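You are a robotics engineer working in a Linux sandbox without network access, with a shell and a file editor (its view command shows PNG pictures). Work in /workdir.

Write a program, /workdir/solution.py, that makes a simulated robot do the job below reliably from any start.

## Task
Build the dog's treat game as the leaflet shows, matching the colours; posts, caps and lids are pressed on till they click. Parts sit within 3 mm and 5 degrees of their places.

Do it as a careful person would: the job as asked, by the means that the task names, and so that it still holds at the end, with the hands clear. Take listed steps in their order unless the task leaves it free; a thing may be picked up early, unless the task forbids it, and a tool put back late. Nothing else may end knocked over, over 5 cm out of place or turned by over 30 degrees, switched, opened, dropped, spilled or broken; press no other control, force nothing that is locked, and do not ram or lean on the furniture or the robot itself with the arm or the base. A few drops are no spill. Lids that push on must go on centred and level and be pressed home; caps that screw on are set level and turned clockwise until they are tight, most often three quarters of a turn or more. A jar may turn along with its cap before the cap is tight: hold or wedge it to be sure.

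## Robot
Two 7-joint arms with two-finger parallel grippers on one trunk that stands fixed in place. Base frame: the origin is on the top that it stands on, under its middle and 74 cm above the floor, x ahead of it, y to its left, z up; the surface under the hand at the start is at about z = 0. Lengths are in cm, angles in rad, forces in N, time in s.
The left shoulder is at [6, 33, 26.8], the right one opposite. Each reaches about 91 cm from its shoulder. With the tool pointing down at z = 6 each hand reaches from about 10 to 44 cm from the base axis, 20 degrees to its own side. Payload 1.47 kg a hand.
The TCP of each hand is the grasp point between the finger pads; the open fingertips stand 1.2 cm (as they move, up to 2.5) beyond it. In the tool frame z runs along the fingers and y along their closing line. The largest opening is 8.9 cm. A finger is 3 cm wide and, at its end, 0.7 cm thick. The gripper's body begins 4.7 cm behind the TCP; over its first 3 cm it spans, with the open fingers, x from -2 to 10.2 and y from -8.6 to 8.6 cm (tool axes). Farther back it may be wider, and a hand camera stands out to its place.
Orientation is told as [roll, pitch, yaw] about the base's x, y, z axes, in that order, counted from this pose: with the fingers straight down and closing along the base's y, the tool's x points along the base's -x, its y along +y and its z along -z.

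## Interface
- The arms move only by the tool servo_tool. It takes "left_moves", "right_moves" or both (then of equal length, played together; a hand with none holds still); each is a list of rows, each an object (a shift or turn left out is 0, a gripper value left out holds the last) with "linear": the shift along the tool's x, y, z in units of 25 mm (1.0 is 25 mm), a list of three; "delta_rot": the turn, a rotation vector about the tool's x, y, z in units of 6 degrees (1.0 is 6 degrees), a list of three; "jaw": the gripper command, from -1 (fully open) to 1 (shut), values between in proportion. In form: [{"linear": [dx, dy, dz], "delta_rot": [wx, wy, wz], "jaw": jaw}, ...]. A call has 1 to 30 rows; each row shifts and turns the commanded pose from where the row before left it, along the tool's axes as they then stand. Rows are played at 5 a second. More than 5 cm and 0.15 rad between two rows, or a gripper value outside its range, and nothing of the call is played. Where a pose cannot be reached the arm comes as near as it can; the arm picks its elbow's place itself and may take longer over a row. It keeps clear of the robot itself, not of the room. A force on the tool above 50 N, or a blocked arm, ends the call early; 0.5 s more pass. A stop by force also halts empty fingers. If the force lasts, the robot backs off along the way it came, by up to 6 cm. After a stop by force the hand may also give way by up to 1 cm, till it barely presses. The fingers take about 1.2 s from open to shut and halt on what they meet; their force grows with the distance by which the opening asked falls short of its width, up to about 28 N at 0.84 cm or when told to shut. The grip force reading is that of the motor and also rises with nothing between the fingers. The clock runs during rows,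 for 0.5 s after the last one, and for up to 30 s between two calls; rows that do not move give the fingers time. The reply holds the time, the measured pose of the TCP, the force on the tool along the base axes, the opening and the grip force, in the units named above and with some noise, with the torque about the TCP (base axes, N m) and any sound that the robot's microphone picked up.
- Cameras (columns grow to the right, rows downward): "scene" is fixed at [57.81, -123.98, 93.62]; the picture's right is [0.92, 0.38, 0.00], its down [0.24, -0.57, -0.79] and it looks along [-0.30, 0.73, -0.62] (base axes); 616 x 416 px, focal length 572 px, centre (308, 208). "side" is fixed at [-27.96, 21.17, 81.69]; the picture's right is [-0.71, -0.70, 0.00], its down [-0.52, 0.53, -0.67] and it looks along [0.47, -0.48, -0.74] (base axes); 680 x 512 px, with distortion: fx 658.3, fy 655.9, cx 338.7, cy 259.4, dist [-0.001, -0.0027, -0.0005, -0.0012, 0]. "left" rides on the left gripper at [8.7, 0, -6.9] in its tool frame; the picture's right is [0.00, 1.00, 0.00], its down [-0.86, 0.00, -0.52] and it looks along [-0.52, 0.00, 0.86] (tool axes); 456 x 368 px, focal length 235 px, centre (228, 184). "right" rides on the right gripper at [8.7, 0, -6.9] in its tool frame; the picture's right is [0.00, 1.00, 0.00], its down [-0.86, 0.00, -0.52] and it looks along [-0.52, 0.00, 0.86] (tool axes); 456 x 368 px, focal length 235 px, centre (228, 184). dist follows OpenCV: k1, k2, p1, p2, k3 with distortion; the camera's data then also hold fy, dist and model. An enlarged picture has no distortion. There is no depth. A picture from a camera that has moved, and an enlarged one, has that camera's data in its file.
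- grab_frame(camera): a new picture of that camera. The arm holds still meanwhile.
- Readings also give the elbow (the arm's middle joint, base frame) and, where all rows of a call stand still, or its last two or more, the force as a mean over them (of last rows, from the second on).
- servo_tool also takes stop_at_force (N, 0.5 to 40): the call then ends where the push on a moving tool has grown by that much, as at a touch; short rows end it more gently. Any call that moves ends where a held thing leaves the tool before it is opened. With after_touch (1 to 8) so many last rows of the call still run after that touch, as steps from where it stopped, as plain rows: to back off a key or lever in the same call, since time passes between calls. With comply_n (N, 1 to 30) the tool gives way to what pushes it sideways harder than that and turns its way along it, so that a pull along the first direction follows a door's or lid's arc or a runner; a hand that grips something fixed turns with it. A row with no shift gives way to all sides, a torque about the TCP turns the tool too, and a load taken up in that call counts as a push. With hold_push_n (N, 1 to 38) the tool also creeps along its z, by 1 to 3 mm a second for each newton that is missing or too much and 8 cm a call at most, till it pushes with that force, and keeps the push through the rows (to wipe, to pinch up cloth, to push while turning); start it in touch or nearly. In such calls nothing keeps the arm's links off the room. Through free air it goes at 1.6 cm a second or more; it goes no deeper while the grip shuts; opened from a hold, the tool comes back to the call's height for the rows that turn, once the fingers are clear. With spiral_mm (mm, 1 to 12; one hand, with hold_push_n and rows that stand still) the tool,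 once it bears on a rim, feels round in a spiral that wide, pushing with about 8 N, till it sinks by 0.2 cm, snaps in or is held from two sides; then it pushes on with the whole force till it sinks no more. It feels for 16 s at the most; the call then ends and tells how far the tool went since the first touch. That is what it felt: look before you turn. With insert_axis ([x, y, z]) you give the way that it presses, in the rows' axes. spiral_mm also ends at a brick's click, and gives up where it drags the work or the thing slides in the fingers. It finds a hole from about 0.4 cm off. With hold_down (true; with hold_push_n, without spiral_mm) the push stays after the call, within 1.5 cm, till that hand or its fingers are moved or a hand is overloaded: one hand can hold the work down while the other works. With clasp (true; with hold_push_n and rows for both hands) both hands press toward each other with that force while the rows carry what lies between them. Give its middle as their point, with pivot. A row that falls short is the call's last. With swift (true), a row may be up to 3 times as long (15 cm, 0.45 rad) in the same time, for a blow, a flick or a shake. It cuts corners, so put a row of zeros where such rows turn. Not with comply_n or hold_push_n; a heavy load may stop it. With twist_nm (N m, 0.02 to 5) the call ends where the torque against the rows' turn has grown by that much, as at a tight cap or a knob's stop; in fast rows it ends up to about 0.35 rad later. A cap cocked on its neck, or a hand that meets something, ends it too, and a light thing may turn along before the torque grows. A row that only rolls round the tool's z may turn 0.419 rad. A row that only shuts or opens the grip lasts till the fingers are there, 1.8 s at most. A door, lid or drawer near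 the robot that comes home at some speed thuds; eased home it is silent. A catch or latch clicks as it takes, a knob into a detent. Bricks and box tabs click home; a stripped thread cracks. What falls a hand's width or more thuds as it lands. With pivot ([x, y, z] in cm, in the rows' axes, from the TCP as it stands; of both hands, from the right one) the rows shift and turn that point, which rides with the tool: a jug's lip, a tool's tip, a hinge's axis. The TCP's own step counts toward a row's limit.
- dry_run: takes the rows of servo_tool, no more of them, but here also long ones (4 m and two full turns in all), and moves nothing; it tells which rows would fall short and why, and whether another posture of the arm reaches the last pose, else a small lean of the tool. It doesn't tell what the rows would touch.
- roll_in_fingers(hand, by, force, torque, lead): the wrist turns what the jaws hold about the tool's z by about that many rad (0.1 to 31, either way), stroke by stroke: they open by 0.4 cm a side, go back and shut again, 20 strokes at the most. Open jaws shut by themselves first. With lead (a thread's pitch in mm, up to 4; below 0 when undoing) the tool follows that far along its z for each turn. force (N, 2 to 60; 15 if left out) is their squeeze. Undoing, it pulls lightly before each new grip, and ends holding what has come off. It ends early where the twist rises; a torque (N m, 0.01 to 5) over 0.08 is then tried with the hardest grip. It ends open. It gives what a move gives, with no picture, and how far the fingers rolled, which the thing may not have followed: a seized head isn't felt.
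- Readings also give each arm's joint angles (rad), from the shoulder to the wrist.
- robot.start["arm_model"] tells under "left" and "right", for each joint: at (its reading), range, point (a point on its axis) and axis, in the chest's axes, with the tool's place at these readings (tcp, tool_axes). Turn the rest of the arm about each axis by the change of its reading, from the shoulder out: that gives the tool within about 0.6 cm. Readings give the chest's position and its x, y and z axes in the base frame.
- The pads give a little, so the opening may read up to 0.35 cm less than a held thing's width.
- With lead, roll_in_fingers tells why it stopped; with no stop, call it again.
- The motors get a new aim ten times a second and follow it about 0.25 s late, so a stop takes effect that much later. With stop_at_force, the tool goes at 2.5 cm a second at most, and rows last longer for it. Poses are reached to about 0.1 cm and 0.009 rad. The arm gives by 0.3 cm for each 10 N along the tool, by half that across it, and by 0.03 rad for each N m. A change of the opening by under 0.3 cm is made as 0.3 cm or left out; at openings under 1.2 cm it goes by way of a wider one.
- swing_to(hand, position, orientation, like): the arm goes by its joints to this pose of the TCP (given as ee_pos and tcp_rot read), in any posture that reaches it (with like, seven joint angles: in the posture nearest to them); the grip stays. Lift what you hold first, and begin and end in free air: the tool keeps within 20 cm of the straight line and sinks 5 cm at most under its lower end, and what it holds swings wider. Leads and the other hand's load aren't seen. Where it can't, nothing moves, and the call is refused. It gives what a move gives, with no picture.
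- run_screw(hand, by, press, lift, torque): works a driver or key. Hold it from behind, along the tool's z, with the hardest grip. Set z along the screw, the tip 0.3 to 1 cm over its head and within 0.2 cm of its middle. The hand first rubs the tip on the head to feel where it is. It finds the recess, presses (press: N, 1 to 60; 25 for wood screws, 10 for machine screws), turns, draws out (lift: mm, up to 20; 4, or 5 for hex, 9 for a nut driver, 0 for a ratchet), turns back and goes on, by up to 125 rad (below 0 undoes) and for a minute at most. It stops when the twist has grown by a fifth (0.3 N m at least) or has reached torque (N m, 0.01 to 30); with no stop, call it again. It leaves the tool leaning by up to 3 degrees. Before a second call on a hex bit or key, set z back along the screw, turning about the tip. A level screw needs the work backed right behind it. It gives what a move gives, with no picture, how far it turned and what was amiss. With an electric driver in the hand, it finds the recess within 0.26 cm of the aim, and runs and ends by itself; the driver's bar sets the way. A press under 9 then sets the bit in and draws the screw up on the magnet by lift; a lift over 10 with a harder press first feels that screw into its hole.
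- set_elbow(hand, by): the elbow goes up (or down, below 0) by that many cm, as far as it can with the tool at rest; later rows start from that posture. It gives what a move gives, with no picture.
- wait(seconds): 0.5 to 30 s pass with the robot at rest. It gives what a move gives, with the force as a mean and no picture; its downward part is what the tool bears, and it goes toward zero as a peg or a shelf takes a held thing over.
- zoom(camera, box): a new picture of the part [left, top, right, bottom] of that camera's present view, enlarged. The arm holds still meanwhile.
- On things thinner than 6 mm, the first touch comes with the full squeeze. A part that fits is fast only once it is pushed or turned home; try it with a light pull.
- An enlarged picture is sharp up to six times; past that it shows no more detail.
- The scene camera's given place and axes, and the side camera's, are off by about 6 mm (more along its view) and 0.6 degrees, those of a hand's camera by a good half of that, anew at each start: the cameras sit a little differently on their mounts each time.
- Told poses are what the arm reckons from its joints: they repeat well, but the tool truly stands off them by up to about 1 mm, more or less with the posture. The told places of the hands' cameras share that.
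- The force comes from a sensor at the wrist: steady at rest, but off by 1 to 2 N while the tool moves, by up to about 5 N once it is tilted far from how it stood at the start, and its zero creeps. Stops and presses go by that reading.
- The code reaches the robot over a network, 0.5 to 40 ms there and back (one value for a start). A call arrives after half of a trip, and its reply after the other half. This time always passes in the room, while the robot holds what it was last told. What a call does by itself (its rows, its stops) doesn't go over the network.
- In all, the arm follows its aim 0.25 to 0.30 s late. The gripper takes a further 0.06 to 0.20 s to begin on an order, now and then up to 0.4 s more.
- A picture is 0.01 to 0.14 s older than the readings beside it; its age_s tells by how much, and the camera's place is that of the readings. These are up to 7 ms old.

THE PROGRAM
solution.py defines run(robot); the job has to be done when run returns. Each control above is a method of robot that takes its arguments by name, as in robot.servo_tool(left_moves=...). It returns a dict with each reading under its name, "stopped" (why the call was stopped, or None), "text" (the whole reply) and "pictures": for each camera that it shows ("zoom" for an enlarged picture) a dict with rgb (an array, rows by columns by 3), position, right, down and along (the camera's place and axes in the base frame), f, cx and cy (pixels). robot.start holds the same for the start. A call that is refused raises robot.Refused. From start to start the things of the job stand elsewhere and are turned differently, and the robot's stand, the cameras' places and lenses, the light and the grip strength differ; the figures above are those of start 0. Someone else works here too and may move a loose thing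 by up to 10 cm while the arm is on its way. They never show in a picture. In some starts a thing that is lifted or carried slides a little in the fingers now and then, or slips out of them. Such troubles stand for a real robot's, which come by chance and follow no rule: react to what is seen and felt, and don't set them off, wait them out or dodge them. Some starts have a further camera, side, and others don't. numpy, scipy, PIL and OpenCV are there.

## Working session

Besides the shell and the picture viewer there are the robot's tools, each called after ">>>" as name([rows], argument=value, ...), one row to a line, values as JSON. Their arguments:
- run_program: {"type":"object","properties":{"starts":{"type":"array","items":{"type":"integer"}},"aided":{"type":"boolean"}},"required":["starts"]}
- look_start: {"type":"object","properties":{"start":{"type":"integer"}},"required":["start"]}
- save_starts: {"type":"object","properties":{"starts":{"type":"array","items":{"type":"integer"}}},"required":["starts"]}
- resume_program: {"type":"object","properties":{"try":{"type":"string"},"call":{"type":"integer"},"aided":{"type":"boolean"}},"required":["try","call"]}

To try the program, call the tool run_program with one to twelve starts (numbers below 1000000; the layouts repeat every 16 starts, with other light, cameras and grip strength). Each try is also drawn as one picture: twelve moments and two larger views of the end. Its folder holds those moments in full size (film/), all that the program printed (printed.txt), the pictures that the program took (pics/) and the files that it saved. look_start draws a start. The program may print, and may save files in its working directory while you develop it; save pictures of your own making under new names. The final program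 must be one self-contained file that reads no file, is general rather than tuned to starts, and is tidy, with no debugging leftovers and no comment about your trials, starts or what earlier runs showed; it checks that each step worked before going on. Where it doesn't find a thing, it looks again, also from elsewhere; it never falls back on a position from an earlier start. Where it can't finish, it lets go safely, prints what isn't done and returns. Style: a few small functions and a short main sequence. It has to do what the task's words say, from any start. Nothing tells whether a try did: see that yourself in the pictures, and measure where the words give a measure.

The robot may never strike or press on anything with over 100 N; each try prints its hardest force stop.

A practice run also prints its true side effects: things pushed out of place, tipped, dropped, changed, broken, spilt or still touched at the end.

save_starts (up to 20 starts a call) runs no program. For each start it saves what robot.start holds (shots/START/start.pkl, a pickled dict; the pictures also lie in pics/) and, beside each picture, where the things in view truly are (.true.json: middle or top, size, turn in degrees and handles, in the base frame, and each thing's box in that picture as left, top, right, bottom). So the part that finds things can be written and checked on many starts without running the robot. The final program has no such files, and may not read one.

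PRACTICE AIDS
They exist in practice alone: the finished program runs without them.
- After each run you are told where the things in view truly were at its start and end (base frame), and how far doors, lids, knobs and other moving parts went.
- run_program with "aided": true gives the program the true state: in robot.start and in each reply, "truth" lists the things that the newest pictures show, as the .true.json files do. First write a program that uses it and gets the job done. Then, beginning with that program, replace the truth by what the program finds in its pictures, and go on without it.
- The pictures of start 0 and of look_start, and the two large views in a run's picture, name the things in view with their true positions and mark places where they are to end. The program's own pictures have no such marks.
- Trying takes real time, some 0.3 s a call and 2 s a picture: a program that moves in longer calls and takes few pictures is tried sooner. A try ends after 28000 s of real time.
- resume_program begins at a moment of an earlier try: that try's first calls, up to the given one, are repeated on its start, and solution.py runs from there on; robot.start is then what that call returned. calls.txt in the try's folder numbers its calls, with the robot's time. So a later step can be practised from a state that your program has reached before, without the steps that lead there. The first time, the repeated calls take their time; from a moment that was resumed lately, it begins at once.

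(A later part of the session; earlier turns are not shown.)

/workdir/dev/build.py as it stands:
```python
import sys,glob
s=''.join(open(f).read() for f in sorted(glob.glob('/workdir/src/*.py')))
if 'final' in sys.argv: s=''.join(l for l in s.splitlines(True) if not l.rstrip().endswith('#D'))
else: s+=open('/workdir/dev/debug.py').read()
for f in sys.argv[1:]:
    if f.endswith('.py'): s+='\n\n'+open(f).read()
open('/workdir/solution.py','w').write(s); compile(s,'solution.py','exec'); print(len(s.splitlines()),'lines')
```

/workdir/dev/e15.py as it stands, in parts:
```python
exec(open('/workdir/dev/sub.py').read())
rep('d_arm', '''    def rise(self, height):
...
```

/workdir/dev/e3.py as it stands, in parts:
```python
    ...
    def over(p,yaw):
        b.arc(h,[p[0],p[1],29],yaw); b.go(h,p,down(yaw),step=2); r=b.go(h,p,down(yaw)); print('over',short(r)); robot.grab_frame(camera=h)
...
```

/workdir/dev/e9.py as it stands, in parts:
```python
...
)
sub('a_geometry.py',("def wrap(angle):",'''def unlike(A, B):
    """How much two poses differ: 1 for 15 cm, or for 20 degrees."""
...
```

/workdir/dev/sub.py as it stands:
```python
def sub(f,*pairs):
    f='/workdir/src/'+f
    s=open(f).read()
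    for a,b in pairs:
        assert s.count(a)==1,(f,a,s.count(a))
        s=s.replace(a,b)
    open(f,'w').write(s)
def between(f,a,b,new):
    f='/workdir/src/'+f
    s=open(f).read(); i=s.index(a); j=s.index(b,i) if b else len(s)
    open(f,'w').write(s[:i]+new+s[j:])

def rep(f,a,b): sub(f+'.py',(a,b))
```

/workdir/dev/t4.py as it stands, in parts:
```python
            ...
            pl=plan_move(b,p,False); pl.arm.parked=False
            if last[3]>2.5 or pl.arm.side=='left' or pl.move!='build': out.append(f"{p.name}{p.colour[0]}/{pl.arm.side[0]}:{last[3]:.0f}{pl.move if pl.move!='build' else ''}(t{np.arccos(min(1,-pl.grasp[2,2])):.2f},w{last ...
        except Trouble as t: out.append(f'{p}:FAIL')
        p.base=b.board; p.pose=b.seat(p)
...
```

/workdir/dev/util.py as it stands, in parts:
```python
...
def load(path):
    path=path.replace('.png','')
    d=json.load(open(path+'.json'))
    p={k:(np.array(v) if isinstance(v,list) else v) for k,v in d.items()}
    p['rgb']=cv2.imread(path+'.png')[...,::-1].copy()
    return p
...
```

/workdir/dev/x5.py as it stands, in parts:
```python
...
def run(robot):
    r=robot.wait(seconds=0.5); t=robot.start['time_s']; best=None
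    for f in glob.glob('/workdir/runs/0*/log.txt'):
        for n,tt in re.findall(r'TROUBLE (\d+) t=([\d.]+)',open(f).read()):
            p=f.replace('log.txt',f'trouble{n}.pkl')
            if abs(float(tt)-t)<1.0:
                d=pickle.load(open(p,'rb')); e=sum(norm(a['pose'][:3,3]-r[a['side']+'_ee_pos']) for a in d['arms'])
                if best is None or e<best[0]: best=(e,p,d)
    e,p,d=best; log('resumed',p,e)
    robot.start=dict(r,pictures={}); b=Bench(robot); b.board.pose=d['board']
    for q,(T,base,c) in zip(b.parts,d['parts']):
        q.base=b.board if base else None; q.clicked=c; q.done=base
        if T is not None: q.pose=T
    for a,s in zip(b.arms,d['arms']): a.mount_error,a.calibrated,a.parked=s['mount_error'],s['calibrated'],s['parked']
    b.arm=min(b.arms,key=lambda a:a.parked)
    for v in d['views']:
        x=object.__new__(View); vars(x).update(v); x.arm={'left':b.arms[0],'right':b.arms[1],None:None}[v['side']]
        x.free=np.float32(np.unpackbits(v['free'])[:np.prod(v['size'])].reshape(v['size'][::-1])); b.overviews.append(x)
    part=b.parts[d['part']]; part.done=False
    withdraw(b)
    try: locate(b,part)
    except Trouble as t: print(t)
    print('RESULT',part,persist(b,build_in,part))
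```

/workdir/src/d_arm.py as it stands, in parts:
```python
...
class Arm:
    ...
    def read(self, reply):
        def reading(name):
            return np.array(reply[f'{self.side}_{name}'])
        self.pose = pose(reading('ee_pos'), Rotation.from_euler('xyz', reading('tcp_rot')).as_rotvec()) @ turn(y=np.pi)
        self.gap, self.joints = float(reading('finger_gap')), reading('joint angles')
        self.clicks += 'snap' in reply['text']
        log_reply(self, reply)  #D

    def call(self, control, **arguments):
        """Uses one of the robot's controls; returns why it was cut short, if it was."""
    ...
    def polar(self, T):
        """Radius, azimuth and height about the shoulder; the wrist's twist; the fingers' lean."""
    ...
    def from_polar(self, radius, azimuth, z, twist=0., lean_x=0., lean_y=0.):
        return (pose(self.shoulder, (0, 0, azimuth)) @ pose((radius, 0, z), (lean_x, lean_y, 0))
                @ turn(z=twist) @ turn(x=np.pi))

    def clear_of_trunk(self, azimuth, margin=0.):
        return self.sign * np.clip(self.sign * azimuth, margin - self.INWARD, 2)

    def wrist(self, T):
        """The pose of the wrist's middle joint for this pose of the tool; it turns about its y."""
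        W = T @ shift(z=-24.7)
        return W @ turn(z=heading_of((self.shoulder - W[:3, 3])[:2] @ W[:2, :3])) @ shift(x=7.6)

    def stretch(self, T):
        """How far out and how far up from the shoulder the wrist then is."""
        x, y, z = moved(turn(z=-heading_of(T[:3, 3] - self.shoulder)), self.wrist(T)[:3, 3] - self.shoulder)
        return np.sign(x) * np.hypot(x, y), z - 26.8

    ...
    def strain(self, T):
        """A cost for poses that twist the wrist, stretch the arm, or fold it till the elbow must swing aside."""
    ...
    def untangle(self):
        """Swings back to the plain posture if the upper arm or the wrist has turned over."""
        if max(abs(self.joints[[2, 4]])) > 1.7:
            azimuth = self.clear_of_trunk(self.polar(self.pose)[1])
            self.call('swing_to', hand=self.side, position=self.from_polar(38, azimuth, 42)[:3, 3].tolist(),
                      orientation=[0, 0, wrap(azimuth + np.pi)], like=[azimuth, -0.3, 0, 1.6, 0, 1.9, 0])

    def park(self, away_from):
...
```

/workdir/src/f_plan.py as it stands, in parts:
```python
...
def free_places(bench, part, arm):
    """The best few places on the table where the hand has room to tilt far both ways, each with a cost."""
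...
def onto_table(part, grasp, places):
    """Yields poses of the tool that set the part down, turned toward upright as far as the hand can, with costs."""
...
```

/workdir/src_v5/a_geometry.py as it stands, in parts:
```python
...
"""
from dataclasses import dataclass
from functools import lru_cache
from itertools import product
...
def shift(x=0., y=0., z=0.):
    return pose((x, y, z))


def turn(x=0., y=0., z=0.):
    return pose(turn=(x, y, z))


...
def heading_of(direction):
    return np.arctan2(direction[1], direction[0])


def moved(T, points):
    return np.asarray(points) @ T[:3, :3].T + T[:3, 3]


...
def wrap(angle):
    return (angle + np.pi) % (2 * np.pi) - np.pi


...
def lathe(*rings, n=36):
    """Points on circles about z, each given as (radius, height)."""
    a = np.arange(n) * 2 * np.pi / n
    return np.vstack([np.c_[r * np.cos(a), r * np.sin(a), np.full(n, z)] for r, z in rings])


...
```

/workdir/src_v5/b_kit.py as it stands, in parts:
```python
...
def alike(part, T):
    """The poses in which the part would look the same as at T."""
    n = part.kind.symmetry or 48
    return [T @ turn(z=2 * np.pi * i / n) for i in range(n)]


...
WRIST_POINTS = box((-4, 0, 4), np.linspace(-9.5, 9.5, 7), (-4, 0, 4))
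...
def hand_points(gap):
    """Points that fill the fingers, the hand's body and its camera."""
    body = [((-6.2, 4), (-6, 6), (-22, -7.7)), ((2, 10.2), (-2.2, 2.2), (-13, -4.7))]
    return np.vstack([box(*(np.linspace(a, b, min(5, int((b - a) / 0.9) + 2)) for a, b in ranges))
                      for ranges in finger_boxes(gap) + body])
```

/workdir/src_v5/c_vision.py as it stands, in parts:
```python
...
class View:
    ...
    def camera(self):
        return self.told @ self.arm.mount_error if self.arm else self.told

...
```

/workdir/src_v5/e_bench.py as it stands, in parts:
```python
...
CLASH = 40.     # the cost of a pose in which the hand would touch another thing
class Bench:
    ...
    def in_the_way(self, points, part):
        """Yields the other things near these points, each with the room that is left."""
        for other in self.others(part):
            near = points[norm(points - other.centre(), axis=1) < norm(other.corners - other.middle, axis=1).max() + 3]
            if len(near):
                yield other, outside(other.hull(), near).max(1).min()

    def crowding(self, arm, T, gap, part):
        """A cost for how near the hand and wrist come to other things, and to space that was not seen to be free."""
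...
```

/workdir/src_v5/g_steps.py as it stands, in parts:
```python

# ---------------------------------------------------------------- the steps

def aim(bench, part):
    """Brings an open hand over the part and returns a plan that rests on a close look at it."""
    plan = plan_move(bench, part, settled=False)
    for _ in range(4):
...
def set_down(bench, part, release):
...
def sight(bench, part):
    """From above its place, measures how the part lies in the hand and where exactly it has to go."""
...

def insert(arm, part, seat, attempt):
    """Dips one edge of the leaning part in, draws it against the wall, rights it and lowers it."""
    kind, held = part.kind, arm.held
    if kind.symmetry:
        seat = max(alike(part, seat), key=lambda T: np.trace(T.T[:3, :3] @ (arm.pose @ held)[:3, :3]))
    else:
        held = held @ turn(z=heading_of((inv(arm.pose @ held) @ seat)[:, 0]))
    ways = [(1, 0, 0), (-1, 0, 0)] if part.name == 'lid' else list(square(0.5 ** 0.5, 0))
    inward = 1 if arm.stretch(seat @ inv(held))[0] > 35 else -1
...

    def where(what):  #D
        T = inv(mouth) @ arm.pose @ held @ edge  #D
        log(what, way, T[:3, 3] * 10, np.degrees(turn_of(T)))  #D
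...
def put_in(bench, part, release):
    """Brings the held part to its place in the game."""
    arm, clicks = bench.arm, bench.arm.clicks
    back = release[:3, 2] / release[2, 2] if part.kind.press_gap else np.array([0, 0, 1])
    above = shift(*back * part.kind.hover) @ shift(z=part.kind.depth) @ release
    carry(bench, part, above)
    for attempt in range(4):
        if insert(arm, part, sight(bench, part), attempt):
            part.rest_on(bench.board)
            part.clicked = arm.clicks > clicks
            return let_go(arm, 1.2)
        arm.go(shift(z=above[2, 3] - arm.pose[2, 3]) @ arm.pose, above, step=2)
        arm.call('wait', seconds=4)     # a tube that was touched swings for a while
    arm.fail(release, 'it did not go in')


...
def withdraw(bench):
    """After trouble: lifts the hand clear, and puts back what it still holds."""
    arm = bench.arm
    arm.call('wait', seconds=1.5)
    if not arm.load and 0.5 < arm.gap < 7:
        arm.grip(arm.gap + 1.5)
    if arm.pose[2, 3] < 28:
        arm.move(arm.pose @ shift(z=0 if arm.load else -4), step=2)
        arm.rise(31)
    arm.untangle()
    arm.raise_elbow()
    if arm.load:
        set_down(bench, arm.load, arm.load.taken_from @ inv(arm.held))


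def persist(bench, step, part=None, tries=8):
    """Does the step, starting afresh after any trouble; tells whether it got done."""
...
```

View /workdir/runs/035_start0/linkage.png

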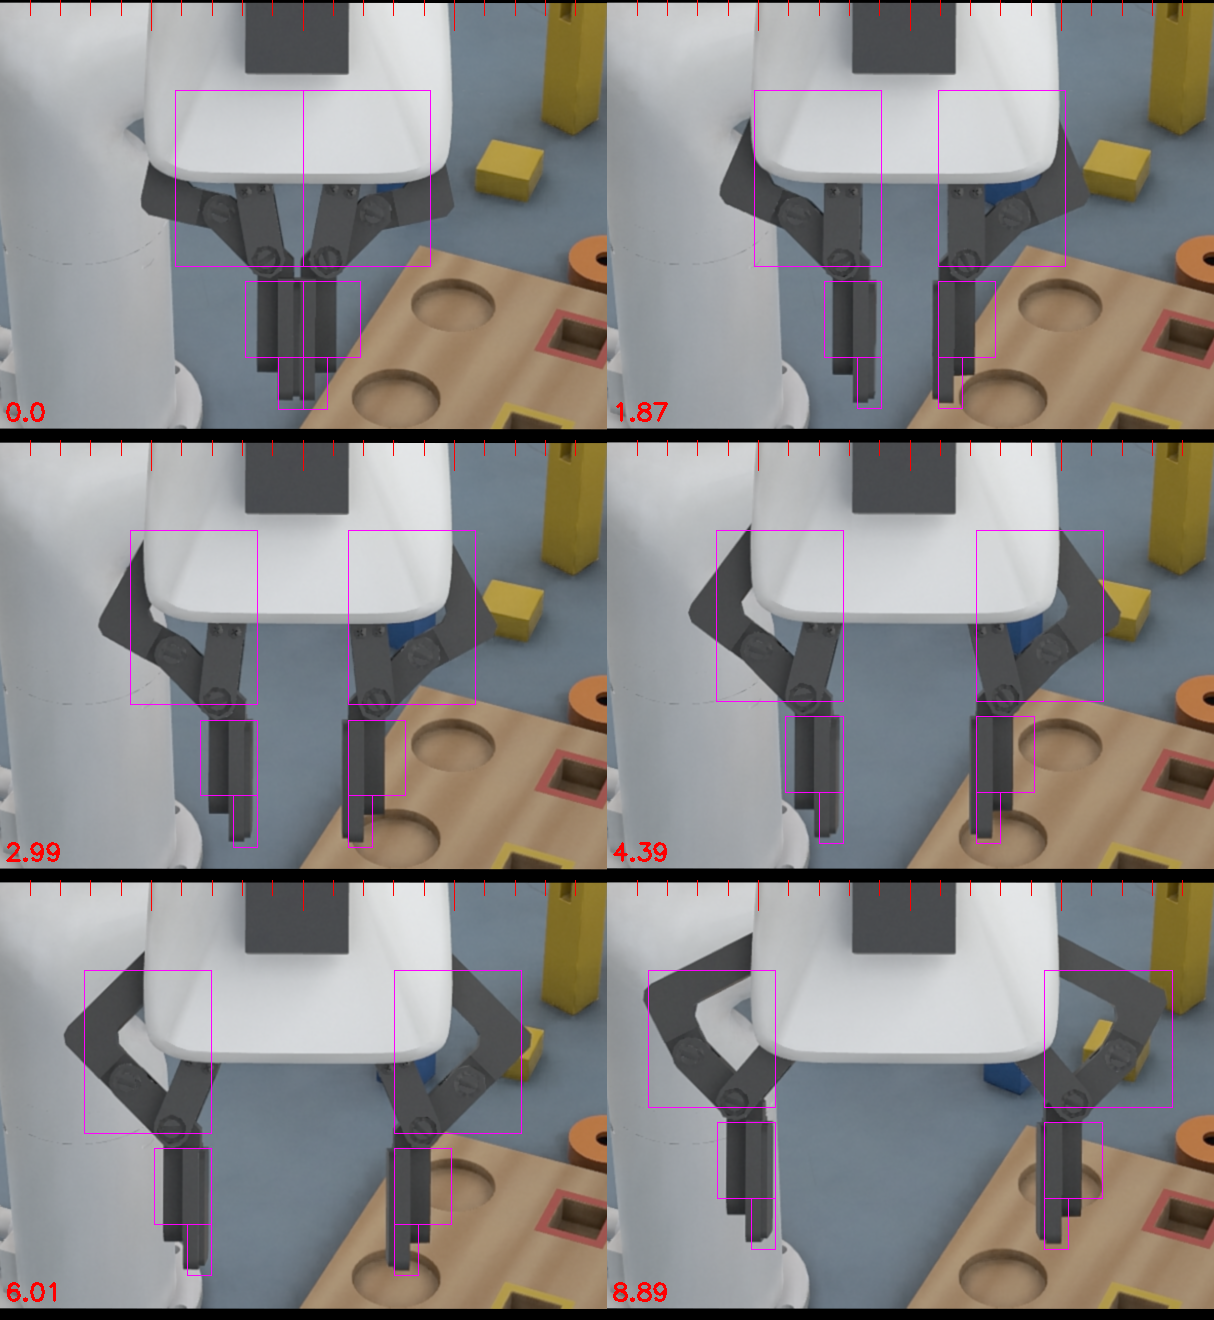

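```bash
cd /workdir && cat > dev/e16.py <<'EOF'
exec(open('/workdir/dev/sub.py').read())
rep('b_kit', '''    """Points that fill the fingers, the hand's body and its camera."""
    body = [((-6.2, 4), (-6, 6), (-22, -7.7)), ((2, 10.2), (-2.2, 2.2), (-13, -4.7))]
''', '''    """Points that fill the fingers, the hand's body, its camera and the knuckles."""
    y = np.interp(gap, (0, 3, 8.9), (5.2, 6.6, 8.7))
    body = [((-6.2, 4), (-6, 6), (-22, -7.7)), ((2, 10.2), (-2.2, 2.2), (-13, -4.7)), ((-1, 1), (-y, y), (-7, -4))]
''')
rep('d_arm', '''        """Swings back to the plain posture if the upper arm or the wrist has turned over."""
        if max(abs(self.joints[[2, 4]])) > 1.7:
            azimuth = self.clear_of_trunk(self.polar(self.pose)[1])
            self.call('swing_to', hand=self.side, position=self.from_polar(38, azimuth, 42)[:3, 3].tolist(),
                      orientation=[0, 0, wrap(azimuth + np.pi)], like=[azimuth, -0.3, 0, 1.6, 0, 1.9, 0])
''', '''        """Swings back to the plain posture if the upper arm or the wrist has turned over and there is a way."""
        for azimuth in (self.clear_of_trunk(self.polar(self.pose)[1]), 0.):
            if max(abs(self.joints[[2, 4]])) > 1.7:
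                with suppress(Trouble):
                    self.call('swing_to', hand=self.side, position=self.from_polar(38, azimuth, 42)[:3, 3].tolist(),
                              orientation=[0, 0, wrap(azimuth + np.pi)], like=[azimuth, -0.3, 0, 1.6, 0, 1.9, 0])
''')
rep('a_geometry', 'from dataclasses import', 'from contextlib import suppress\nfrom dataclasses import')
s=open('/workdir/src/g_steps.py').read()
a=s.index('def insert('); b=s.index('    def where(what)')
s=s[:a]+'''def leaning(part, seat, held, way, lean, aside, height):
    """The tool's pose with the part's edge on that side so far beside and above where it goes in."""
    edge, aside = shift(*way * abs(part.kind.edge)), way * aside * np.sign(part.kind.edge)
    return (seat @ edge @ shift(*aside) @ shift(z=part.kind.depth + height)
            @ turn(*np.cross((0, 0, 1), way) * lean) @ inv(held @ edge))


def ways_to_lean(bench, part, seat, held):
    """The sides to which the part can lean as it goes in; first the one with the most room and the least strain."""
    arm, ways = bench.arm, lathe((1, 0), n=8)
    inward = 1 if arm.stretch(seat @ inv(held))[0] > 35 else -1

    def cost(way):
        T = leaning(part, seat, held, way, LEAN, 0, 1)
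        return arm.strain(T) + bench.crowding(arm, T, arm.gap, part) + inward * norm(moved(seat, way) - arm.shoulder)

    return sorted({'cup': ways, 'lid': ways[::4]}.get(part.name, ways[1::2]), key=cost)


def insert(bench, part, seat, attempt):
    """Dips one edge of the leaning part in, draws it against the wall, rights it and lowers it."""
    arm, kind, held = bench.arm, part.kind, bench.arm.held
    if kind.symmetry:
        seat = max(alike(part, seat), key=lambda T: np.trace(T.T[:3, :3] @ (arm.pose @ held)[:3, :3]))
    else:
        held = held @ turn(z=heading_of((inv(arm.pose @ held) @ seat)[:, 0]))
    way, lean = ways_to_lean(bench, part, seat, held)[attempt % 2], LEAN * bool(kind.edge)
    start, wall, dip = (-0.4, 0.25, -0.45 - 0.07 * part.height) if attempt else (-0.25, 0.18, -0.45)
    at = partial(leaning, part, seat, held, way)

    def height():
        return moved(inv(seat) @ arm.pose @ held, way * abs(kind.edge))[2] - kind.depth

'''+s[b:]
s=s.replace("T = inv(mouth) @ arm.pose @ held @ edge  #D","T = inv(seat @ shift(*way * abs(kind.edge)) @ shift(z=kind.depth)) @ arm.pose @ held @ shift(*way * abs(kind.edge))  #D")
s=s.replace("insert(arm, part, sight(","insert(bench, part, sight(")
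s=s.replace("# ---------------------------------------------------------------- the steps\n","# ---------------------------------------------------------------- the steps\n\nLEAN = 0.11     # of a part as its first edge goes in\n\n")
s=s.replace('''    if arm.load:
        set_down(bench, arm.load, arm.load.taken_from @ inv(arm.held))
''','''    if arm.load:
        part = arm.load
        releases = [(part.taken_from @ inv(arm.held), -10), *onto_table(part, arm.pose, free_places(bench, part, arm))]
        set_down(bench, part, min(releases, key=lambda release: release[1] + arm.strain(release[0]))[0])
''')
open('/workdir/src/g_steps.py','w').write(s)
rep('a_geometry','from functools import lru_cache','from functools import lru_cache, partial')
EOF
python3 dev/e16.py && python3 dev/build.py && (timeout 550 python3 dev/t4.py 0 1 2 3 4 5 6 7 > /tmp/t4a.txt 2>&1 & timeout 550 python3 dev/t4.py 8 9 10 11 12 13 14 15 > /tmp/t4b.txt 2>&1; wait; cat /tmp/t4a.txt /tmp/t4b.txt)
```

```text
1450 lines
0  cupg/r:6(t0.00,w2.1) cupg/r:7(t0.60,w1.5) 10s
1  cupg/r:3(t0.00,w2.4) 5s
2 * tubep/r:4(t0.30,w1.1) cupg/r:4(t0.00,w2.1) cupg/r:5(t0.00,w-2.4) 9s
3 * postr/l:5(t0.00,w0.7) posty/l:6(t0.45,w0.8) postb/l:0(t0.00,w0.9) tubep/l:0(t0.00,w0.7) tubep/l:6(t0.45,w0.9) capr/l:3(t0.00,w0.7) capy/l:7(t0.45,w0.8) capb/l:3(t0.00,w0.9) lido/l:4(t0.15,w0.7) lido/l:25stand(t0.60,w1.3) cupg/l:1(t0.00,w1.5) cupg/l:2(t0.00,w1.6) cupg/l:2(t0.00,w1.7) 5s
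4  cupg/r:8(t0.75,w-1.4) cupg/r:6(t0.00,w-2.1) 11s
5  cupg/r:3(t0.00,w-2.5) 5s
6  tubep/r:3(t0.30,w1.2) 6s
7 * cupg/r:4(t0.30,w1.3) cupg/r:13(t0.90,w-1.7) 13s
8  cupg/r:3(t0.00,w2.5) 6s
9 * cupg/r:3(t0.00,w-2.4) 7s
10 * cupg/r:7(t0.60,w-1.5) cupg/r:7(t0.60,w1.7) 15s
11  5s
12 * tubep/r:5(t0.30,w-1.6) cupg/r:8(t0.60,w-1.5) cupg/r:7(t0.60,w1.6) 13s
13 * cupg/r:5(t0.00,w1.8) cupg/r:9(t0.75,w1.5) 15s
14 * cupg/r:7(t0.60,w-1.6) cupg/r:9(t0.75,w1.7) 12s
15  cupg/r:4(t0.00,w2.4) 5s
```

```bash
cd /workdir && cat > dev/e17.py <<'EOF'
exec(open('/workdir/dev/sub.py').read())
rep('g_steps','''        return arm.strain(T) + bench.crowding(arm, T, arm.gap, part) + inward * norm(moved(seat, way) - arm.shoulder)
''','''        return (min(CLASH, arm.strain(T)) + bench.crowding(arm, T, arm.gap, part)
                + 0.3 * inward * norm(moved(seat, way) - arm.shoulder))
''')
EOF
python3 dev/e17.py && python3 - <<'EOF'
s=open('/workdir/dev/t4.py').read()
a=s.index("            if last[3]>2.5"); b=s.index("        except Trouble")
s=s[:a]+'''            if pl.move=='build':
                arm=pl.arm; arm.gap=p.kind.width; held=inv(pl.grasp)@p.pose; seat=b.seat(p)
                if p.kind.symmetry: seat=pl.release@held
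                else: held=held@turn(z=heading_of((inv(pl.release@held)@seat)[:,0]))
                ws=ways_to_lean(b,p,seat,held)
                def room(T,g=0):
                    P=np.vstack([moved(T,hand_points(arm.gap+g)),moved(arm.wrist(T),WRIST_POINTS)])
                    return min([r for o,r in b.in_the_way(P,p)]+[9])
                L=[[leaning(p,seat,held,w,LEAN*bool(p.kind.edge),0,h) for h in (4,2,1,-0.5)] for w in ws[:2]]
                r=[min(room(T) for T in l) for l in L]
                if p.name=='cup' or min(r)<0.9: out.append(f"{p.name}:{room(pl.release,1.2):.1f}/{r[0]:.1f}/{r[1]:.1f}(f{np.hypot(*arm.stretch(L[0][3])):.0f})")
'''+s[b:]
open('/workdir/dev/t21.py','w').write(s)
EOF
(timeout 550 python3 dev/t21.py 0 1 2 3 4 5 6 7 > /tmp/t4a.txt 2>&1 & timeout 550 python3 dev/t21.py 8 9 10 11 12 13 14 15 > /tmp/t4b.txt 2>&1; wait; cat /tmp/t4a.txt /tmp/t4b.txt)
```

```text
0  cap:1.0/0.4/0.4(f29) cap:1.0/0.4/0.4(f25) cap:1.0/0.4/0.4(f24) lid:0.9/0.3/0.3(f26) lid:0.9/0.3/0.3(f23) cup:1.1/1.3/1.8(f20) cup:0.8/1.1/0.7(f13) cup:1.0/1.6/2.3(f18) 9s
1  cap:1.0/0.4/0.4(f31) cap:1.0/0.4/0.4(f28) cap:1.0/0.4/0.4(f30) lid:0.9/0.3/0.3(f28) lid:0.9/0.3/0.3(f27) cup:1.1/1.3/1.8(f21) cup:0.8/0.9/1.1(f16) cup:1.1/1.3/1.8(f20) 5s
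2 * cap:1.0/0.4/0.4(f31) cap:1.0/0.4/0.4(f27) cap:1.0/0.4/0.4(f26) lid:0.9/0.3/0.3(f28) lid:0.9/0.3/0.3(f24) cup:1.1/1.3/1.8(f22) cup:0.8/1.1/0.7(f15) cup:1.1/1.3/0.8(f15) 9s
3 * cap:1.0/0.4/0.4(f53) cap:1.0/0.4/0.4(f38) cap:1.0/0.4/0.4(f40) lid:0.9/0.3/0.3(f47) cup:1.1/1.8/0.9(f46) cup:0.8/1.8/0.9(f38) cup:0.8/1.1/1.7(f37) 5s
4  cap:1.0/0.4/0.4(f27) cap:1.0/0.4/0.4(f24) cap:1.0/0.4/0.4(f25) lid:0.9/0.3/0.3(f24) lid:0.9/0.3/0.3(f22) cup:1.1/1.3/1.8(f18) cup:1.1/1.5/2.2(f18) cup:1.1/1.3/0.8(f15) 11s
5  cap:1.0/0.4/0.4(f33) cap:1.0/0.4/0.4(f29) cap:1.0/0.4/0.4(f27) lid:0.9/0.3/0.3(f30) lid:0.9/0.3/0.3(f26) cup:1.1/1.3/1.8(f25) cup:0.8/1.1/1.7(f18) cup:1.1/1.3/1.8(f17) 5s
6  cap:1.0/0.4/0.4(f31) cap:1.0/0.4/0.4(f28) cap:1.0/0.4/0.4(f28) lid:0.9/0.3/0.3(f28) lid:0.9/0.3/0.3(f26) cup:1.1/1.3/1.8(f23) cup:0.8/1.1/0.9(f16) cup:1.1/1.3/1.8(f18) 4s
7 * cap:1.0/0.4/0.4(f30) cap:1.0/0.4/0.4(f24) cap:1.0/0.4/0.4(f21) lid:0.9/0.3/0.3(f26) lid:0.9/0.3/0.3(f21) cup:1.1/1.3/1.8(f23) cup:1.0/1.4/2.2(f18) cup:0.7/1.1/1.5(f22) 9s
8  cap:1.0/0.4/0.4(f32) cap:1.0/0.4/0.4(f30) cap:1.0/0.4/0.4(f32) lid:0.9/0.3/0.3(f29) lid:0.9/0.3/0.3(f29) cup:1.1/1.3/1.8(f22) cup:0.8/0.9/1.1(f17) cup:1.1/1.3/1.8(f22) 6s
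9 * cap:1.0/0.4/0.4(f30) cap:1.0/0.4/0.4(f28) cap:1.0/0.4/0.4(f31) lid:0.9/0.3/0.3(f27) lid:0.9/0.3/0.3(f28) cup:1.1/1.3/1.8(f20) cup:0.8/0.9/1.1(f15) cup:1.1/1.3/1.8(f21) 6s
10 * cap:1.0/0.4/0.4(f28) cap:1.0/0.4/0.4(f24) cap:1.0/0.4/0.4(f23) lid:0.9/0.3/0.3(f25) lid:0.9/0.3/0.3(f21) cup:1.1/1.3/1.8(f19) cup:1.2/1.7/2.4(f18) cup:0.8/1.4/1.9(f18) 13s
11  cap:1.0/0.4/0.4(f36) cap:1.0/0.4/0.4(f31) cap:1.0/0.4/0.4(f28) lid:0.9/0.3/0.3(f32) lid:0.9/0.3/0.3(f28) cup:1.1/1.3/1.8(f28) cup:0.8/1.1/1.7(f21) cup:1.1/1.3/0.9(f17) 6s
12 * cap:1.0/0.4/0.4(f28) cap:1.0/0.4/0.4(f24) cap:1.0/0.4/0.4(f23) lid:0.9/0.3/0.3(f25) lid:0.9/0.3/0.3(f22) cup:1.1/1.3/1.8(f19) cup:1.2/1.7/2.4(f17) cup:1.0/1.6/2.3(f17) 10s
13 * cap:1.0/0.4/0.4(f30) cap:1.0/0.4/0.4(f26) cap:1.0/0.4/0.4(f23) lid:0.9/0.3/0.3(f27) lid:0.9/0.3/0.3(f23) cup:1.1/1.3/1.8(f23) cup:0.8/1.1/1.7(f15) cup:0.7/1.3/1.8(f18) 10s
14 * cap:1.0/0.4/0.4(f27) cap:1.0/0.4/0.4(f23) cap:1.0/0.4/0.4(f22) lid:0.9/0.3/0.3(f24) lid:0.9/0.3/0.3(f21) cup:1.1/1.3/1.8(f19) cup:1.2/1.7/2.4(f17) cup:0.9/1.5/2.2(f20) 10s
15  cap:1.0/0.4/0.4(f30) cap:1.0/0.4/0.4(f27) cap:1.0/0.4/0.4(f28) lid:0.9/0.3/0.3(f27) lid:0.9/0.3/0.3(f26) cup:1.1/1.3/1.8(f20) cup:0.8/1.1/0.9(f15) cup:1.1/1.3/1.8(f18) 5s
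```

```bash
cd /workdir && sed 's/^    withdraw(b)/    b.arm.load,b.arm.held,part.taken_from=part,d["arms"][1]["held"],pose((41.1,-48,0)); withdraw(b); print("joints",b.arm.joints)/' dev/x5.py > dev/x8.py && python3 dev/build.py dev/x8.py && grep -E "^[0-9]+ 71[01]\." runs/034_start81/calls.txt
```

```text
1478 lines
484 710.4 s servo_tool
485 711.6 s servo_tool
```

>>> resume_program(try="034_start81", call=485)

```text
start 81: the program ran to its end; ended at 898 s after 119 calls; force stops 0; side effects: none; picture: runs/036_start81/film.png
truly, at the start (base frame, cm): treat game board middle [30.5, -23.7, 1.4], turned -73.0 degrees; green cup middle [28.2, -47.1, 2.3], turned 91.0 degrees; green cup middle [41.0, -48.0, 2.3], turned 95.0 degrees; green cup middle [41.3, -65.7, 2.3], turned 118.0 degrees; treat tube middle [15.3, -50.3, 5.0], turned -53.0 degrees; treat tube middle [15.8, -61.8, 5.0], turned -63.0 degrees; red post middle [9.2, 11.3, 6.0], turned -66.0 degrees; red post cap middle [25.6, 14.7, 1.0], turned -115.0 degrees; yellow post middle [22.2, 8.5, 6.0], turned -125.0 degrees; yellow post cap middle [29.5, 4.0, 1.0], turned -86.0 degrees; blue post middle [22.5, 2.6, 6.0], turned -61.0 degrees; blue post cap middle [28.0, -3.0, 1.0], turned -90.0 degrees; orange lid middle [43.2, -1.9, 0.8], turned 94.0 degrees; orange lid middle [32.9, 12.1, 0.8], turned 86.0 degrees; leaflet middle [56.4, -38.9, 13.3], turned -91.0 degrees
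truly, at the end (base frame, cm): treat game board middle [30.5, -23.6, 1.4], turned -73.0 degrees; green cup middle [28.2, -47.1, 2.3], turned 91.0 degrees; green cup middle [23.4, -15.7, 4.2], turned -49.0 degrees; green cup middle [41.3, -65.7, 2.3], turned 118.0 degrees; treat tube middle [35.7, -26.9, 9.1], turned -72.0 degrees; treat tube middle [32.9, -17.9, 9.1], turned 107.0 degrees; red post middle [31.4, -13.3, 6.9], turned -72.0 degrees; red post cap middle [31.4, -13.3, 12.7], turned -162.0 degrees; yellow post middle [34.3, -22.4, 6.9], turned -73.0 degrees; yellow post cap middle [34.3, -22.4, 12.7], turned -73.0 degrees; blue post middle [37.2, -31.6, 6.9], turned 107.0 degrees; blue post cap middle [37.2, -31.6, 12.7], turned 107.0 degrees; orange lid middle [33.0, -17.9, 13.8], turned 166.0 degrees; orange lid middle [35.8, -26.9, 13.8], turned -43.0 degrees; leaflet middle [56.4, -38.9, 13.3], turned -91.0 degrees
joints [-2.67  0.39  2.33  2.61 -0.6   0.77  1.16]
green cup: it slipped out of the fingers
RESULT green cup True
```

```bash
cd /workdir && python3 dev/build.py && rm -rf src_v5 && cp -r src src_v5
```

```text
1451 lines
```

>>> run_program(starts=[96,97,116,103,106,108,109,110])

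```text
start 96: the program ran to its end; ended at 956 s after 641 calls; force stops 0; side effects: none; picture: runs/037_start96/film.png
truly, at the start (base frame, cm): treat game board middle [27.2, -27.0, 1.4], turned -91.0 degrees; green cup middle [33.1, -47.0, 2.3], turned 82.0 degrees; green cup middle [32.3, -54.8, 2.3], turned 71.0 degrees; green cup middle [23.0, -58.8, 2.3], turned 129.0 degrees; treat tube middle [22.1, -48.7, 5.0], turned -74.0 degrees; treat tube middle [8.7, -62.0, 5.0], turned -79.0 degrees; red post middle [11.9, 0.7, 6.0], turned -62.0 degrees; red post cap middle [26.6, 15.2, 1.0], turned -108.0 degrees; yellow post middle [22.6, 8.8, 6.0], turned -110.0 degrees; yellow post cap middle [21.0, 0.0, 1.0], turned -88.0 degrees; blue post middle [15.1, -4.7, 6.0], turned -101.0 degrees; blue post cap middle [40.0, -9.6, 1.0], turned -117.0 degrees; orange lid middle [30.3, -7.6, 0.8], turned 99.0 degrees; orange lid middle [45.2, -0.3, 0.8], turned 118.0 degrees; leaflet middle [61.7, -22.0, 13.3], turned -88.0 degrees
truly, at the end (base frame, cm): treat game board middle [27.2, -27.1, 1.4], turned -91.0 degrees; green cup middle [22.9, -26.9, 4.2], turned -77.0 degrees; green cup middle [23.0, -17.4, 4.2], turned -107.0 degrees; green cup middle [22.8, -36.7, 4.2], turned 73.0 degrees; treat tube middle [31.3, -22.4, 9.1], turned 89.0 degrees; treat tube middle [31.2, -32.1, 9.1], turned -91.0 degrees; red post middle [31.3, -17.5, 6.9], turned -91.0 degrees; red post cap middle [31.3, -17.5, 12.7], turned -91.0 degrees; yellow post middle [31.2, -27.1, 6.9], turned -91.0 degrees; yellow post cap middle [31.2, -27.1, 12.7], turned -91.0 degrees; blue post middle [31.1, -36.7, 6.9], turned -91.0 degrees; blue post cap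 middle [31.1, -36.7, 12.7], turned 89.0 degrees; orange lid middle [31.3, -22.4, 13.8], turned 98.0 degrees; orange lid middle [31.2, -32.1, 13.8], turned 168.0 degrees
tube: it slipped out of the fingers
The game is built.

start 97: the program ran to its end; ended at 811 s after 564 calls; force stops 0; side effects: none; picture: runs/037_start97/film.png
truly, at the start (base frame, cm): treat game board middle [30.5, -23.7, 1.4], turned -73.0 degrees; green cup middle [28.2, -47.1, 2.3], turned 91.0 degrees; green cup middle [41.0, -48.0, 2.3], turned 95.0 degrees; green cup middle [41.3, -65.7, 2.3], turned 118.0 degrees; treat tube middle [15.3, -50.3, 5.0], turned -53.0 degrees; treat tube middle [15.8, -61.8, 5.0], turned -63.0 degrees; red post middle [9.2, 11.3, 6.0], turned -66.0 degrees; red post cap middle [25.6, 14.7, 1.0], turned -115.0 degrees; yellow post middle [22.2, 8.5, 6.0], turned -125.0 degrees; yellow post cap middle [29.5, 4.0, 1.0], turned -86.0 degrees; blue post middle [22.5, 2.6, 6.0], turned -61.0 degrees; blue post cap middle [28.0, -3.0, 1.0], turned -90.0 degrees; orange lid middle [43.2, -1.9, 0.8], turned 94.0 degrees; orange lid middle [32.9, 12.1, 0.8], turned 86.0 degrees; leaflet middle [56.4, -38.9, 13.3], turned -91.0 degrees
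truly, at the end (base frame, cm): treat game board middle [30.3, -23.5, 1.4], turned -73.0 degrees; green cup middle [26.1, -24.7, 4.2], turned -83.0 degrees; green cup middle [23.3, -15.6, 4.2], turned -138.0 degrees; green cup middle [29.0, -34.0, 4.2], turned 47.0 degrees; treat tube middle [35.5, -26.8, 9.1], turned -73.0 degrees; treat tube middle [32.7, -17.8, 9.1], turned 107.0 degrees; red post middle [31.3, -13.2, 6.9], turned -73.0 degrees; red post cap middle [31.3, -13.2, 12.7], turned -163.0 degrees; yellow post middle [34.1, -22.4, 6.9], turned -73.0 degrees; yellow post cap middle [34.1, -22.4, 12.7], turned -73.0 degrees; blue post middle [36.9, -31.5, 6.9], turned 108.0 degrees; blue post cap middle [36.9, -31.5, 12.7], turned 108.0 degrees; orange lid middle [32.7, -17.8, 13.8], turned 171.0 degrees; orange lid middle [35.5, -26.8, 13.8], turned -52.0 degrees
The game is built.

start 116: the program ran to its end; ended at 1061 s after 721 calls; force stops 0; side effects: none; picture: runs/037_start116/film.png
truly, at the start (base frame, cm): treat game board middle [25.8, -26.7, 1.4], turned -81.0 degrees; green cup middle [37.3, -48.9, 2.3], turned 88.0 degrees; green cup middle [29.9, -55.5, 2.3], turned 114.0 degrees; green cup middle [24.7, -64.4, 2.3], turned 61.0 degrees; treat tube middle [17.4, -49.6, 5.0], turned -98.0 degrees; treat tube middle [14.2, -62.4, 5.0], turned -99.0 degrees; red post middle [12.4, 8.0, 6.0], turned -100.0 degrees; red post cap middle [17.8, 0.6, 1.0], turned -62.0 degrees; yellow post middle [10.2, -5.2, 6.0], turned -94.0 degrees; yellow post cap middle [16.3, -6.3, 1.0], turned -71.0 degrees; blue post middle [10.3, -10.4, 6.0], turned -86.0 degrees; blue post cap middle [34.3, -6.1, 1.0], turned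 -54.0 degrees; orange lid middle [27.3, 5.4, 0.8], turned 71.0 degrees; orange lid middle [39.3, 1.0, 0.8], turned 81.0 degrees; leaflet middle [57.6, -24.0, 13.3], turned -82.0 degrees
truly, at the end (base frame, cm): treat game board middle [25.7, -26.7, 1.4], turned -81.0 degrees; green cup middle [21.4, -27.2, 4.2], turned -8.0 degrees; green cup middle [23.0, -36.8, 4.2], turned -161.0 degrees; green cup middle [19.8, -17.9, 4.2], turned -92.0 degrees; treat tube middle [28.9, -21.3, 9.1], turned 98.0 degrees; treat tube middle [30.4, -30.6, 9.1], turned -81.0 degrees; red post middle [28.1, -16.6, 6.9], turned -81.0 degrees; red post cap middle [28.1, -16.6, 12.8], turned -81.0 degrees; yellow post middle [29.6, -26.0, 6.9], turned -82.0 degrees; yellow post cap middle [29.6, -26.0, 12.8], turned -81.0 degrees; blue post middle [31.1, -35.5, 6.9], turned 100.0 degrees; blue post cap middle [31.1, -35.5, 12.7], turned -171.0 degrees; orange lid middle [28.9, -21.3, 13.8], turned 107.0 degrees; orange lid middle [30.4, -30.6, 13.8], turned -26.0 degrees
blue cap: it slipped out of the fingers
green cup: it slipped out of the fingers
green cup: it slipped out of the fingers
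The game is built.

start 103: the program ran to its end; ended at 967 s after 665 calls; force stops 0; side effects: none; picture: runs/037_start103/film.png
truly, at the start (base frame, cm): treat game board middle [24.6, -23.3, 1.4], turned -103.0 degrees; green cup middle [33.8, -45.8, 2.3], turned 106.0 degrees; green cup middle [22.3, -47.2, 2.3], turned 97.0 degrees; green cup middle [39.9, -58.5, 2.3], turned 108.0 degrees; treat tube middle [14.1, -49.5, 5.0], turned -105.0 degrees; treat tube middle [21.9, -62.7, 5.0], turned -78.0 degrees; red post middle [12.3, 11.4, 6.0], turned -73.0 degrees; red post cap middle [23.7, 15.0, 1.0], turned -122.0 degrees; yellow post middle [11.7, 2.5, 6.0], turned -120.0 degrees; yellow post cap middle [41.4, -5.9, 1.0], turned -70.0 degrees; blue post middle [21.4, -2.9, 6.0], turned -90.0 degrees; blue post cap middle [29.1, -0.6, 1.0], turned -88.0 degrees; orange lid middle [43.2, 2.1, 0.8], turned 85.0 degrees; orange lid middle [33.4, 10.6, 0.8], turned 118.0 degrees; leaflet middle [59.7, -24.2, 13.3], turned -93.0 degrees
truly, at the end (base frame, cm): treat game board middle [24.7, -23.1, 1.4], turned -103.0 degrees; green cup middle [18.4, -31.4, 4.2], turned -142.0 degrees; green cup middle [20.5, -22.0, 4.2], turned -123.0 degrees; green cup middle [22.7, -12.7, 4.2], turned -82.0 degrees; treat tube middle [27.5, -28.8, 9.1], turned 77.0 degrees; treat tube middle [29.7, -19.2, 9.1], turned 77.0 degrees; red post middle [30.8, -14.7, 6.9], turned -103.0 degrees; red post cap middle [30.8, -14.7, 12.7], turned -103.0 degrees; yellow post middle [28.6, -24.0, 6.9], turned -103.0 degrees; yellow post cap middle [28.6, -24.0, 12.7], turned -14.0 degrees; blue post middle [26.4, -33.4, 6.9], turned -103.0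 degrees; blue post cap middle [26.4, -33.4, 12.7], turned -103.0 degrees; orange lid middle [27.5, -28.8, 13.8], turned 88.0 degrees; orange lid middle [29.7, -19.2, 13.8], turned 133.0 degrees
tube: it slipped out of the fingers
orange lid: it is not where it was
orange lid: it slipped out of the fingers
The game is built.

start 106: the program ran to its end; ended at 782 s after 542 calls; force stops 0; side effects: none; picture: runs/037_start106/film.png
truly, at the start (base frame, cm): treat game board middle [23.7, -23.0, 1.4], turned -81.0 degrees; green cup middle [29.2, -43.3, 2.3], turned 101.0 degrees; green cup middle [35.5, -56.5, 2.3], turned 71.0 degrees; green cup middle [30.6, -66.9, 2.3], turned 81.0 degrees; treat tube middle [18.5, -46.7, 5.0], turned -70.0 degrees; treat tube middle [21.7, -64.3, 5.0], turned -118.0 degrees; red post middle [17.4, 15.8, 6.0], turned -114.0 degrees; red post cap middle [15.8, 6.2, 1.0], turned -51.0 degrees; yellow post middle [8.7, 2.8, 6.0], turned -57.0 degrees; yellow post cap middle [24.3, 4.5, 1.0], turned -85.0 degrees; blue post middle [12.5, -3.2, 6.0], turned -115.0 degrees; blue post cap middle [20.0, -1.6, 1.0], turned -84.0 degrees; orange lid middle [43.5, -0.8, 0.8], turned 98.0 degrees; orange lid middle [26.5, 14.3, 0.8], turned 107.0 degrees; leaflet middle [62.0, -23.5, 13.3], turned -98.0 degrees
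truly, at the end (base frame, cm): treat game board middle [23.7, -22.9, 1.4], turned -80.0 degrees; green cup middle [21.1, -33.1, 4.2], turned 132.0 degrees; green cup middle [19.3, -23.5, 4.2], turned 52.0 degrees; green cup middle [17.7, -14.0, 4.2], turned -76.0 degrees; treat tube middle [28.4, -26.8, 9.1], turned 100.0 degrees; treat tube middle [26.9, -17.6, 9.1], turned 100.0 degrees; red post middle [26.0, -12.7, 6.9], turned -80.0 degrees; red post cap middle [26.0, -12.7, 12.7], turned 10.0 degrees; yellow post middle [27.6, -22.2, 6.9], turned -81.0 degrees; yellow post cap middle [27.6, -22.2, 12.7], turned -81.0 degrees; blue post middle [29.2, -31.7, 6.9], turned 100.0 degrees; blue post cap middle [29.2, -31.7, 12.7], turned 100.0 degrees; orange lid middle [26.9, -17.6, 13.8], turned 172.0 degrees; orange lid middle [28.4, -26.8, 13.8], turned 128.0 degrees
The game is built.

start 108: the program ran to its end; ended at 983 s after 663 calls; force stops 0; side effects: none; picture: runs/037_start108/film.png
truly, at the start (base frame, cm): treat game board middle [24.1, -23.1, 1.4], turned -79.0 degrees; green cup middle [30.7, -44.8, 2.3], turned 97.0 degrees; green cup middle [31.8, -56.4, 2.3], turned 90.0 degrees; green cup middle [42.1, -64.8, 2.3], turned 105.0 degrees; treat tube middle [21.9, -48.2, 5.0], turned -98.0 degrees; treat tube middle [13.6, -63.8, 5.0], turned -114.0 degrees; red post middle [10.1, 0.3, 6.0], turned -111.0 degrees; red post cap middle [24.1, 13.2, 1.0], turned -93.0 degrees; yellow post middle [17.0, 8.7, 6.0], turned -114.0 degrees; yellow post cap middle [29.3, 3.3, 1.0], turned -63.0 degrees; blue post middle [17.6, -0.8, 6.0], turned -77.0 degrees; blue post cap middle [39.2, -9.8, 1.0], turned -109.0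 degrees; orange lid middle [47.8, -3.0, 0.8], turned 78.0 degrees; orange lid middle [37.2, 14.5, 0.8], turned 83.0 degrees; leaflet middle [56.5, -37.3, 13.3], turned -107.0 degrees
truly, at the end (base frame, cm): treat game board middle [24.1, -23.0, 1.4], turned -79.0 degrees; green cup middle [21.7, -33.3, 4.2], turned 68.0 degrees; green cup middle [19.8, -23.9, 4.2], turned 114.0 degrees; green cup middle [18.0, -14.4, 4.2], turned -74.0 degrees; treat tube middle [29.0, -27.0, 9.1], turned 101.0 degrees; treat tube middle [27.1, -17.5, 9.1], turned 101.0 degrees; red post middle [26.1, -12.8, 6.9], turned -79.0 degrees; red post cap middle [26.1, -12.8, 12.7], turned -79.0 degrees; yellow post middle [28.0, -22.2, 6.9], turned -79.0 degrees; yellow post cap middle [28.0, -22.2, 12.7], turned 11.0 degrees; blue post middle [29.9, -31.6, 6.9], turned -79.0 degrees; blue post cap middle [29.9, -31.6, 12.7], turned 101.0 degrees; orange lid middle [27.1, -17.5, 13.8], turned 153.0 degrees; orange lid middle [29.0, -27.0, 13.8], turned 121.0 degrees
red post: it slipped out of the fingers
blue post: it is not where it was
The game is built.

start 109: the program ran to its end; ended at 950 s after 646 calls; force stops 0; side effects: none; picture: runs/037_start109/film.png
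truly, at the start (base frame, cm): treat game board middle [25.8, -22.1, 1.4], turned -92.0 degrees; green cup middle [36.1, -43.4, 2.3], turned 86.0 degrees; green cup middle [31.0, -56.7, 2.3], turned 86.0 degrees; green cup middle [30.9, -68.8, 2.3], turned 93.0 degrees; treat tube middle [19.6, -45.2, 5.0], turned -87.0 degrees; treat tube middle [22.0, -57.2, 5.0], turned -82.0 degrees; red post middle [8.4, 6.3, 6.0], turned -56.0 degrees; red post cap middle [17.0, 7.8, 1.0], turned -98.0 degrees; yellow post middle [9.1, -7.3, 6.0], turned -124.0 degrees; yellow post cap middle [20.1, -3.2, 1.0], turned -94.0 degrees; blue post middle [8.5, -15.0, 6.0], turned -67.0 degrees; blue post cap middle [29.9, 1.0, 1.0], turned -88.0 degrees; orange lid middle [41.3, 2.3, 0.8], turned 72.0 degrees; orange lid middle [40.3, 10.6, 0.8], turned 64.0 degrees; leaflet middle [55.0, -24.7, 13.3], turned -81.0 degrees
truly, at the end (base frame, cm): treat game board middle [25.8, -22.0, 1.4], turned -92.0 degrees; green cup middle [21.7, -21.8, 4.2], turned -104.0 degrees; green cup middle [21.7, -12.2, 4.2], turned -102.0 degrees; green cup middle [21.3, -31.5, 4.2], turned -137.0 degrees; treat tube middle [29.8, -27.0, 9.1], turned 89.0 degrees; treat tube middle [30.0, -17.1, 9.1], turned 89.0 degrees; red post middle [30.1, -12.5, 6.9], turned -91.0 degrees; red post cap middle [30.1, -12.5, 12.7], turned -91.0 degrees; yellow post middle [29.8, -22.1, 6.9], turned -92.0 degrees; yellow post cap middle [29.8, -22.1, 12.7], turned -92.0 degrees; blue post middle [29.6, -31.7, 6.9], turned -92.0 degrees; blue post cap middle [29.6, -31.7, 12.8], turned -92.0 degrees; orange lid middle [29.7, -27.0, 13.8], turned 129.0 degrees; orange lid middle [30.1, -17.1, 13.9], turned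 86.0 degrees
orange lid: it did not click
orange lid: it did not click
orange lid: it is pressed right down, but no click was heard
green cup: it is not where it was
the kit: the right hand fell short of its aim
The game is built.

start 110: the program ran to its end; ended at 860 s after 590 calls; force stops 0; side effects: none; picture: runs/037_start110/film.png
truly, at the start (base frame, cm): treat game board middle [24.0, -26.5, 1.4], turned -92.0 degrees; green cup middle [38.2, -35.4, 2.3], turned 62.0 degrees; green cup middle [39.3, -44.3, 2.3], turned 94.0 degrees; green cup middle [33.6, -66.2, 2.3], turned 117.0 degrees; treat tube middle [16.8, -48.6, 5.0], turned -58.0 degrees; treat tube middle [14.1, -62.6, 5.0], turned -85.0 degrees; red post middle [12.4, 9.9, 6.0], turned -83.0 degrees; red post cap middle [21.5, 11.0, 1.0], turned -113.0 degrees; yellow post middle [9.3, -6.2, 6.0], turned -61.0 degrees; yellow post cap middle [41.3, -6.8, 1.0], turned -77.0 degrees; blue post middle [15.0, -7.2, 6.0], turned -61.0 degrees; blue post cap middle [22.6, -6.9, 1.0], turned -103.0 degrees; orange lid middle [37.5, 3.0, 0.8], turned 98.0 degrees; orange lid middle [46.2, 9.8, 0.8], turned 105.0 degrees; leaflet middle [59.2, -32.8, 13.3], turned -83.0 degrees
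truly, at the end (base frame, cm): treat game board middle [24.0, -26.5, 1.4], turned -91.0 degrees; green cup middle [19.8, -16.8, 4.2], turned -149.0 degrees; green cup middle [19.7, -26.4, 4.2], turned -2.0 degrees; green cup middle [19.5, -36.0, 4.2], turned -107.0 degrees; treat tube middle [28.2, -21.9, 9.1], turned 89.0 degrees; treat tube middle [27.9, -31.5, 9.1], turned 89.0 degrees; red post middle [28.2, -17.0, 6.9], turned -91.0 degrees; red post cap middle [28.2, -17.0, 12.7], turned -91.0 degrees; yellow post middle [28.0, -26.6, 6.9], turned -92.0 degrees; yellow post cap middle [28.0, -26.6, 12.7], turned -2.0 degrees; blue post middle [27.8, -36.2, 6.9], turned 89.0 degrees; blue post cap middle [27.8, -36.2, 12.7], turned 89.0 degrees; orange lid middle [28.2, -21.9, 13.8], turned 154.0 degrees; orange lid middle [27.9, -31.5, 13.8], turned 135.0 degrees
red post: it slipped out of the fingers
The game is built.
```

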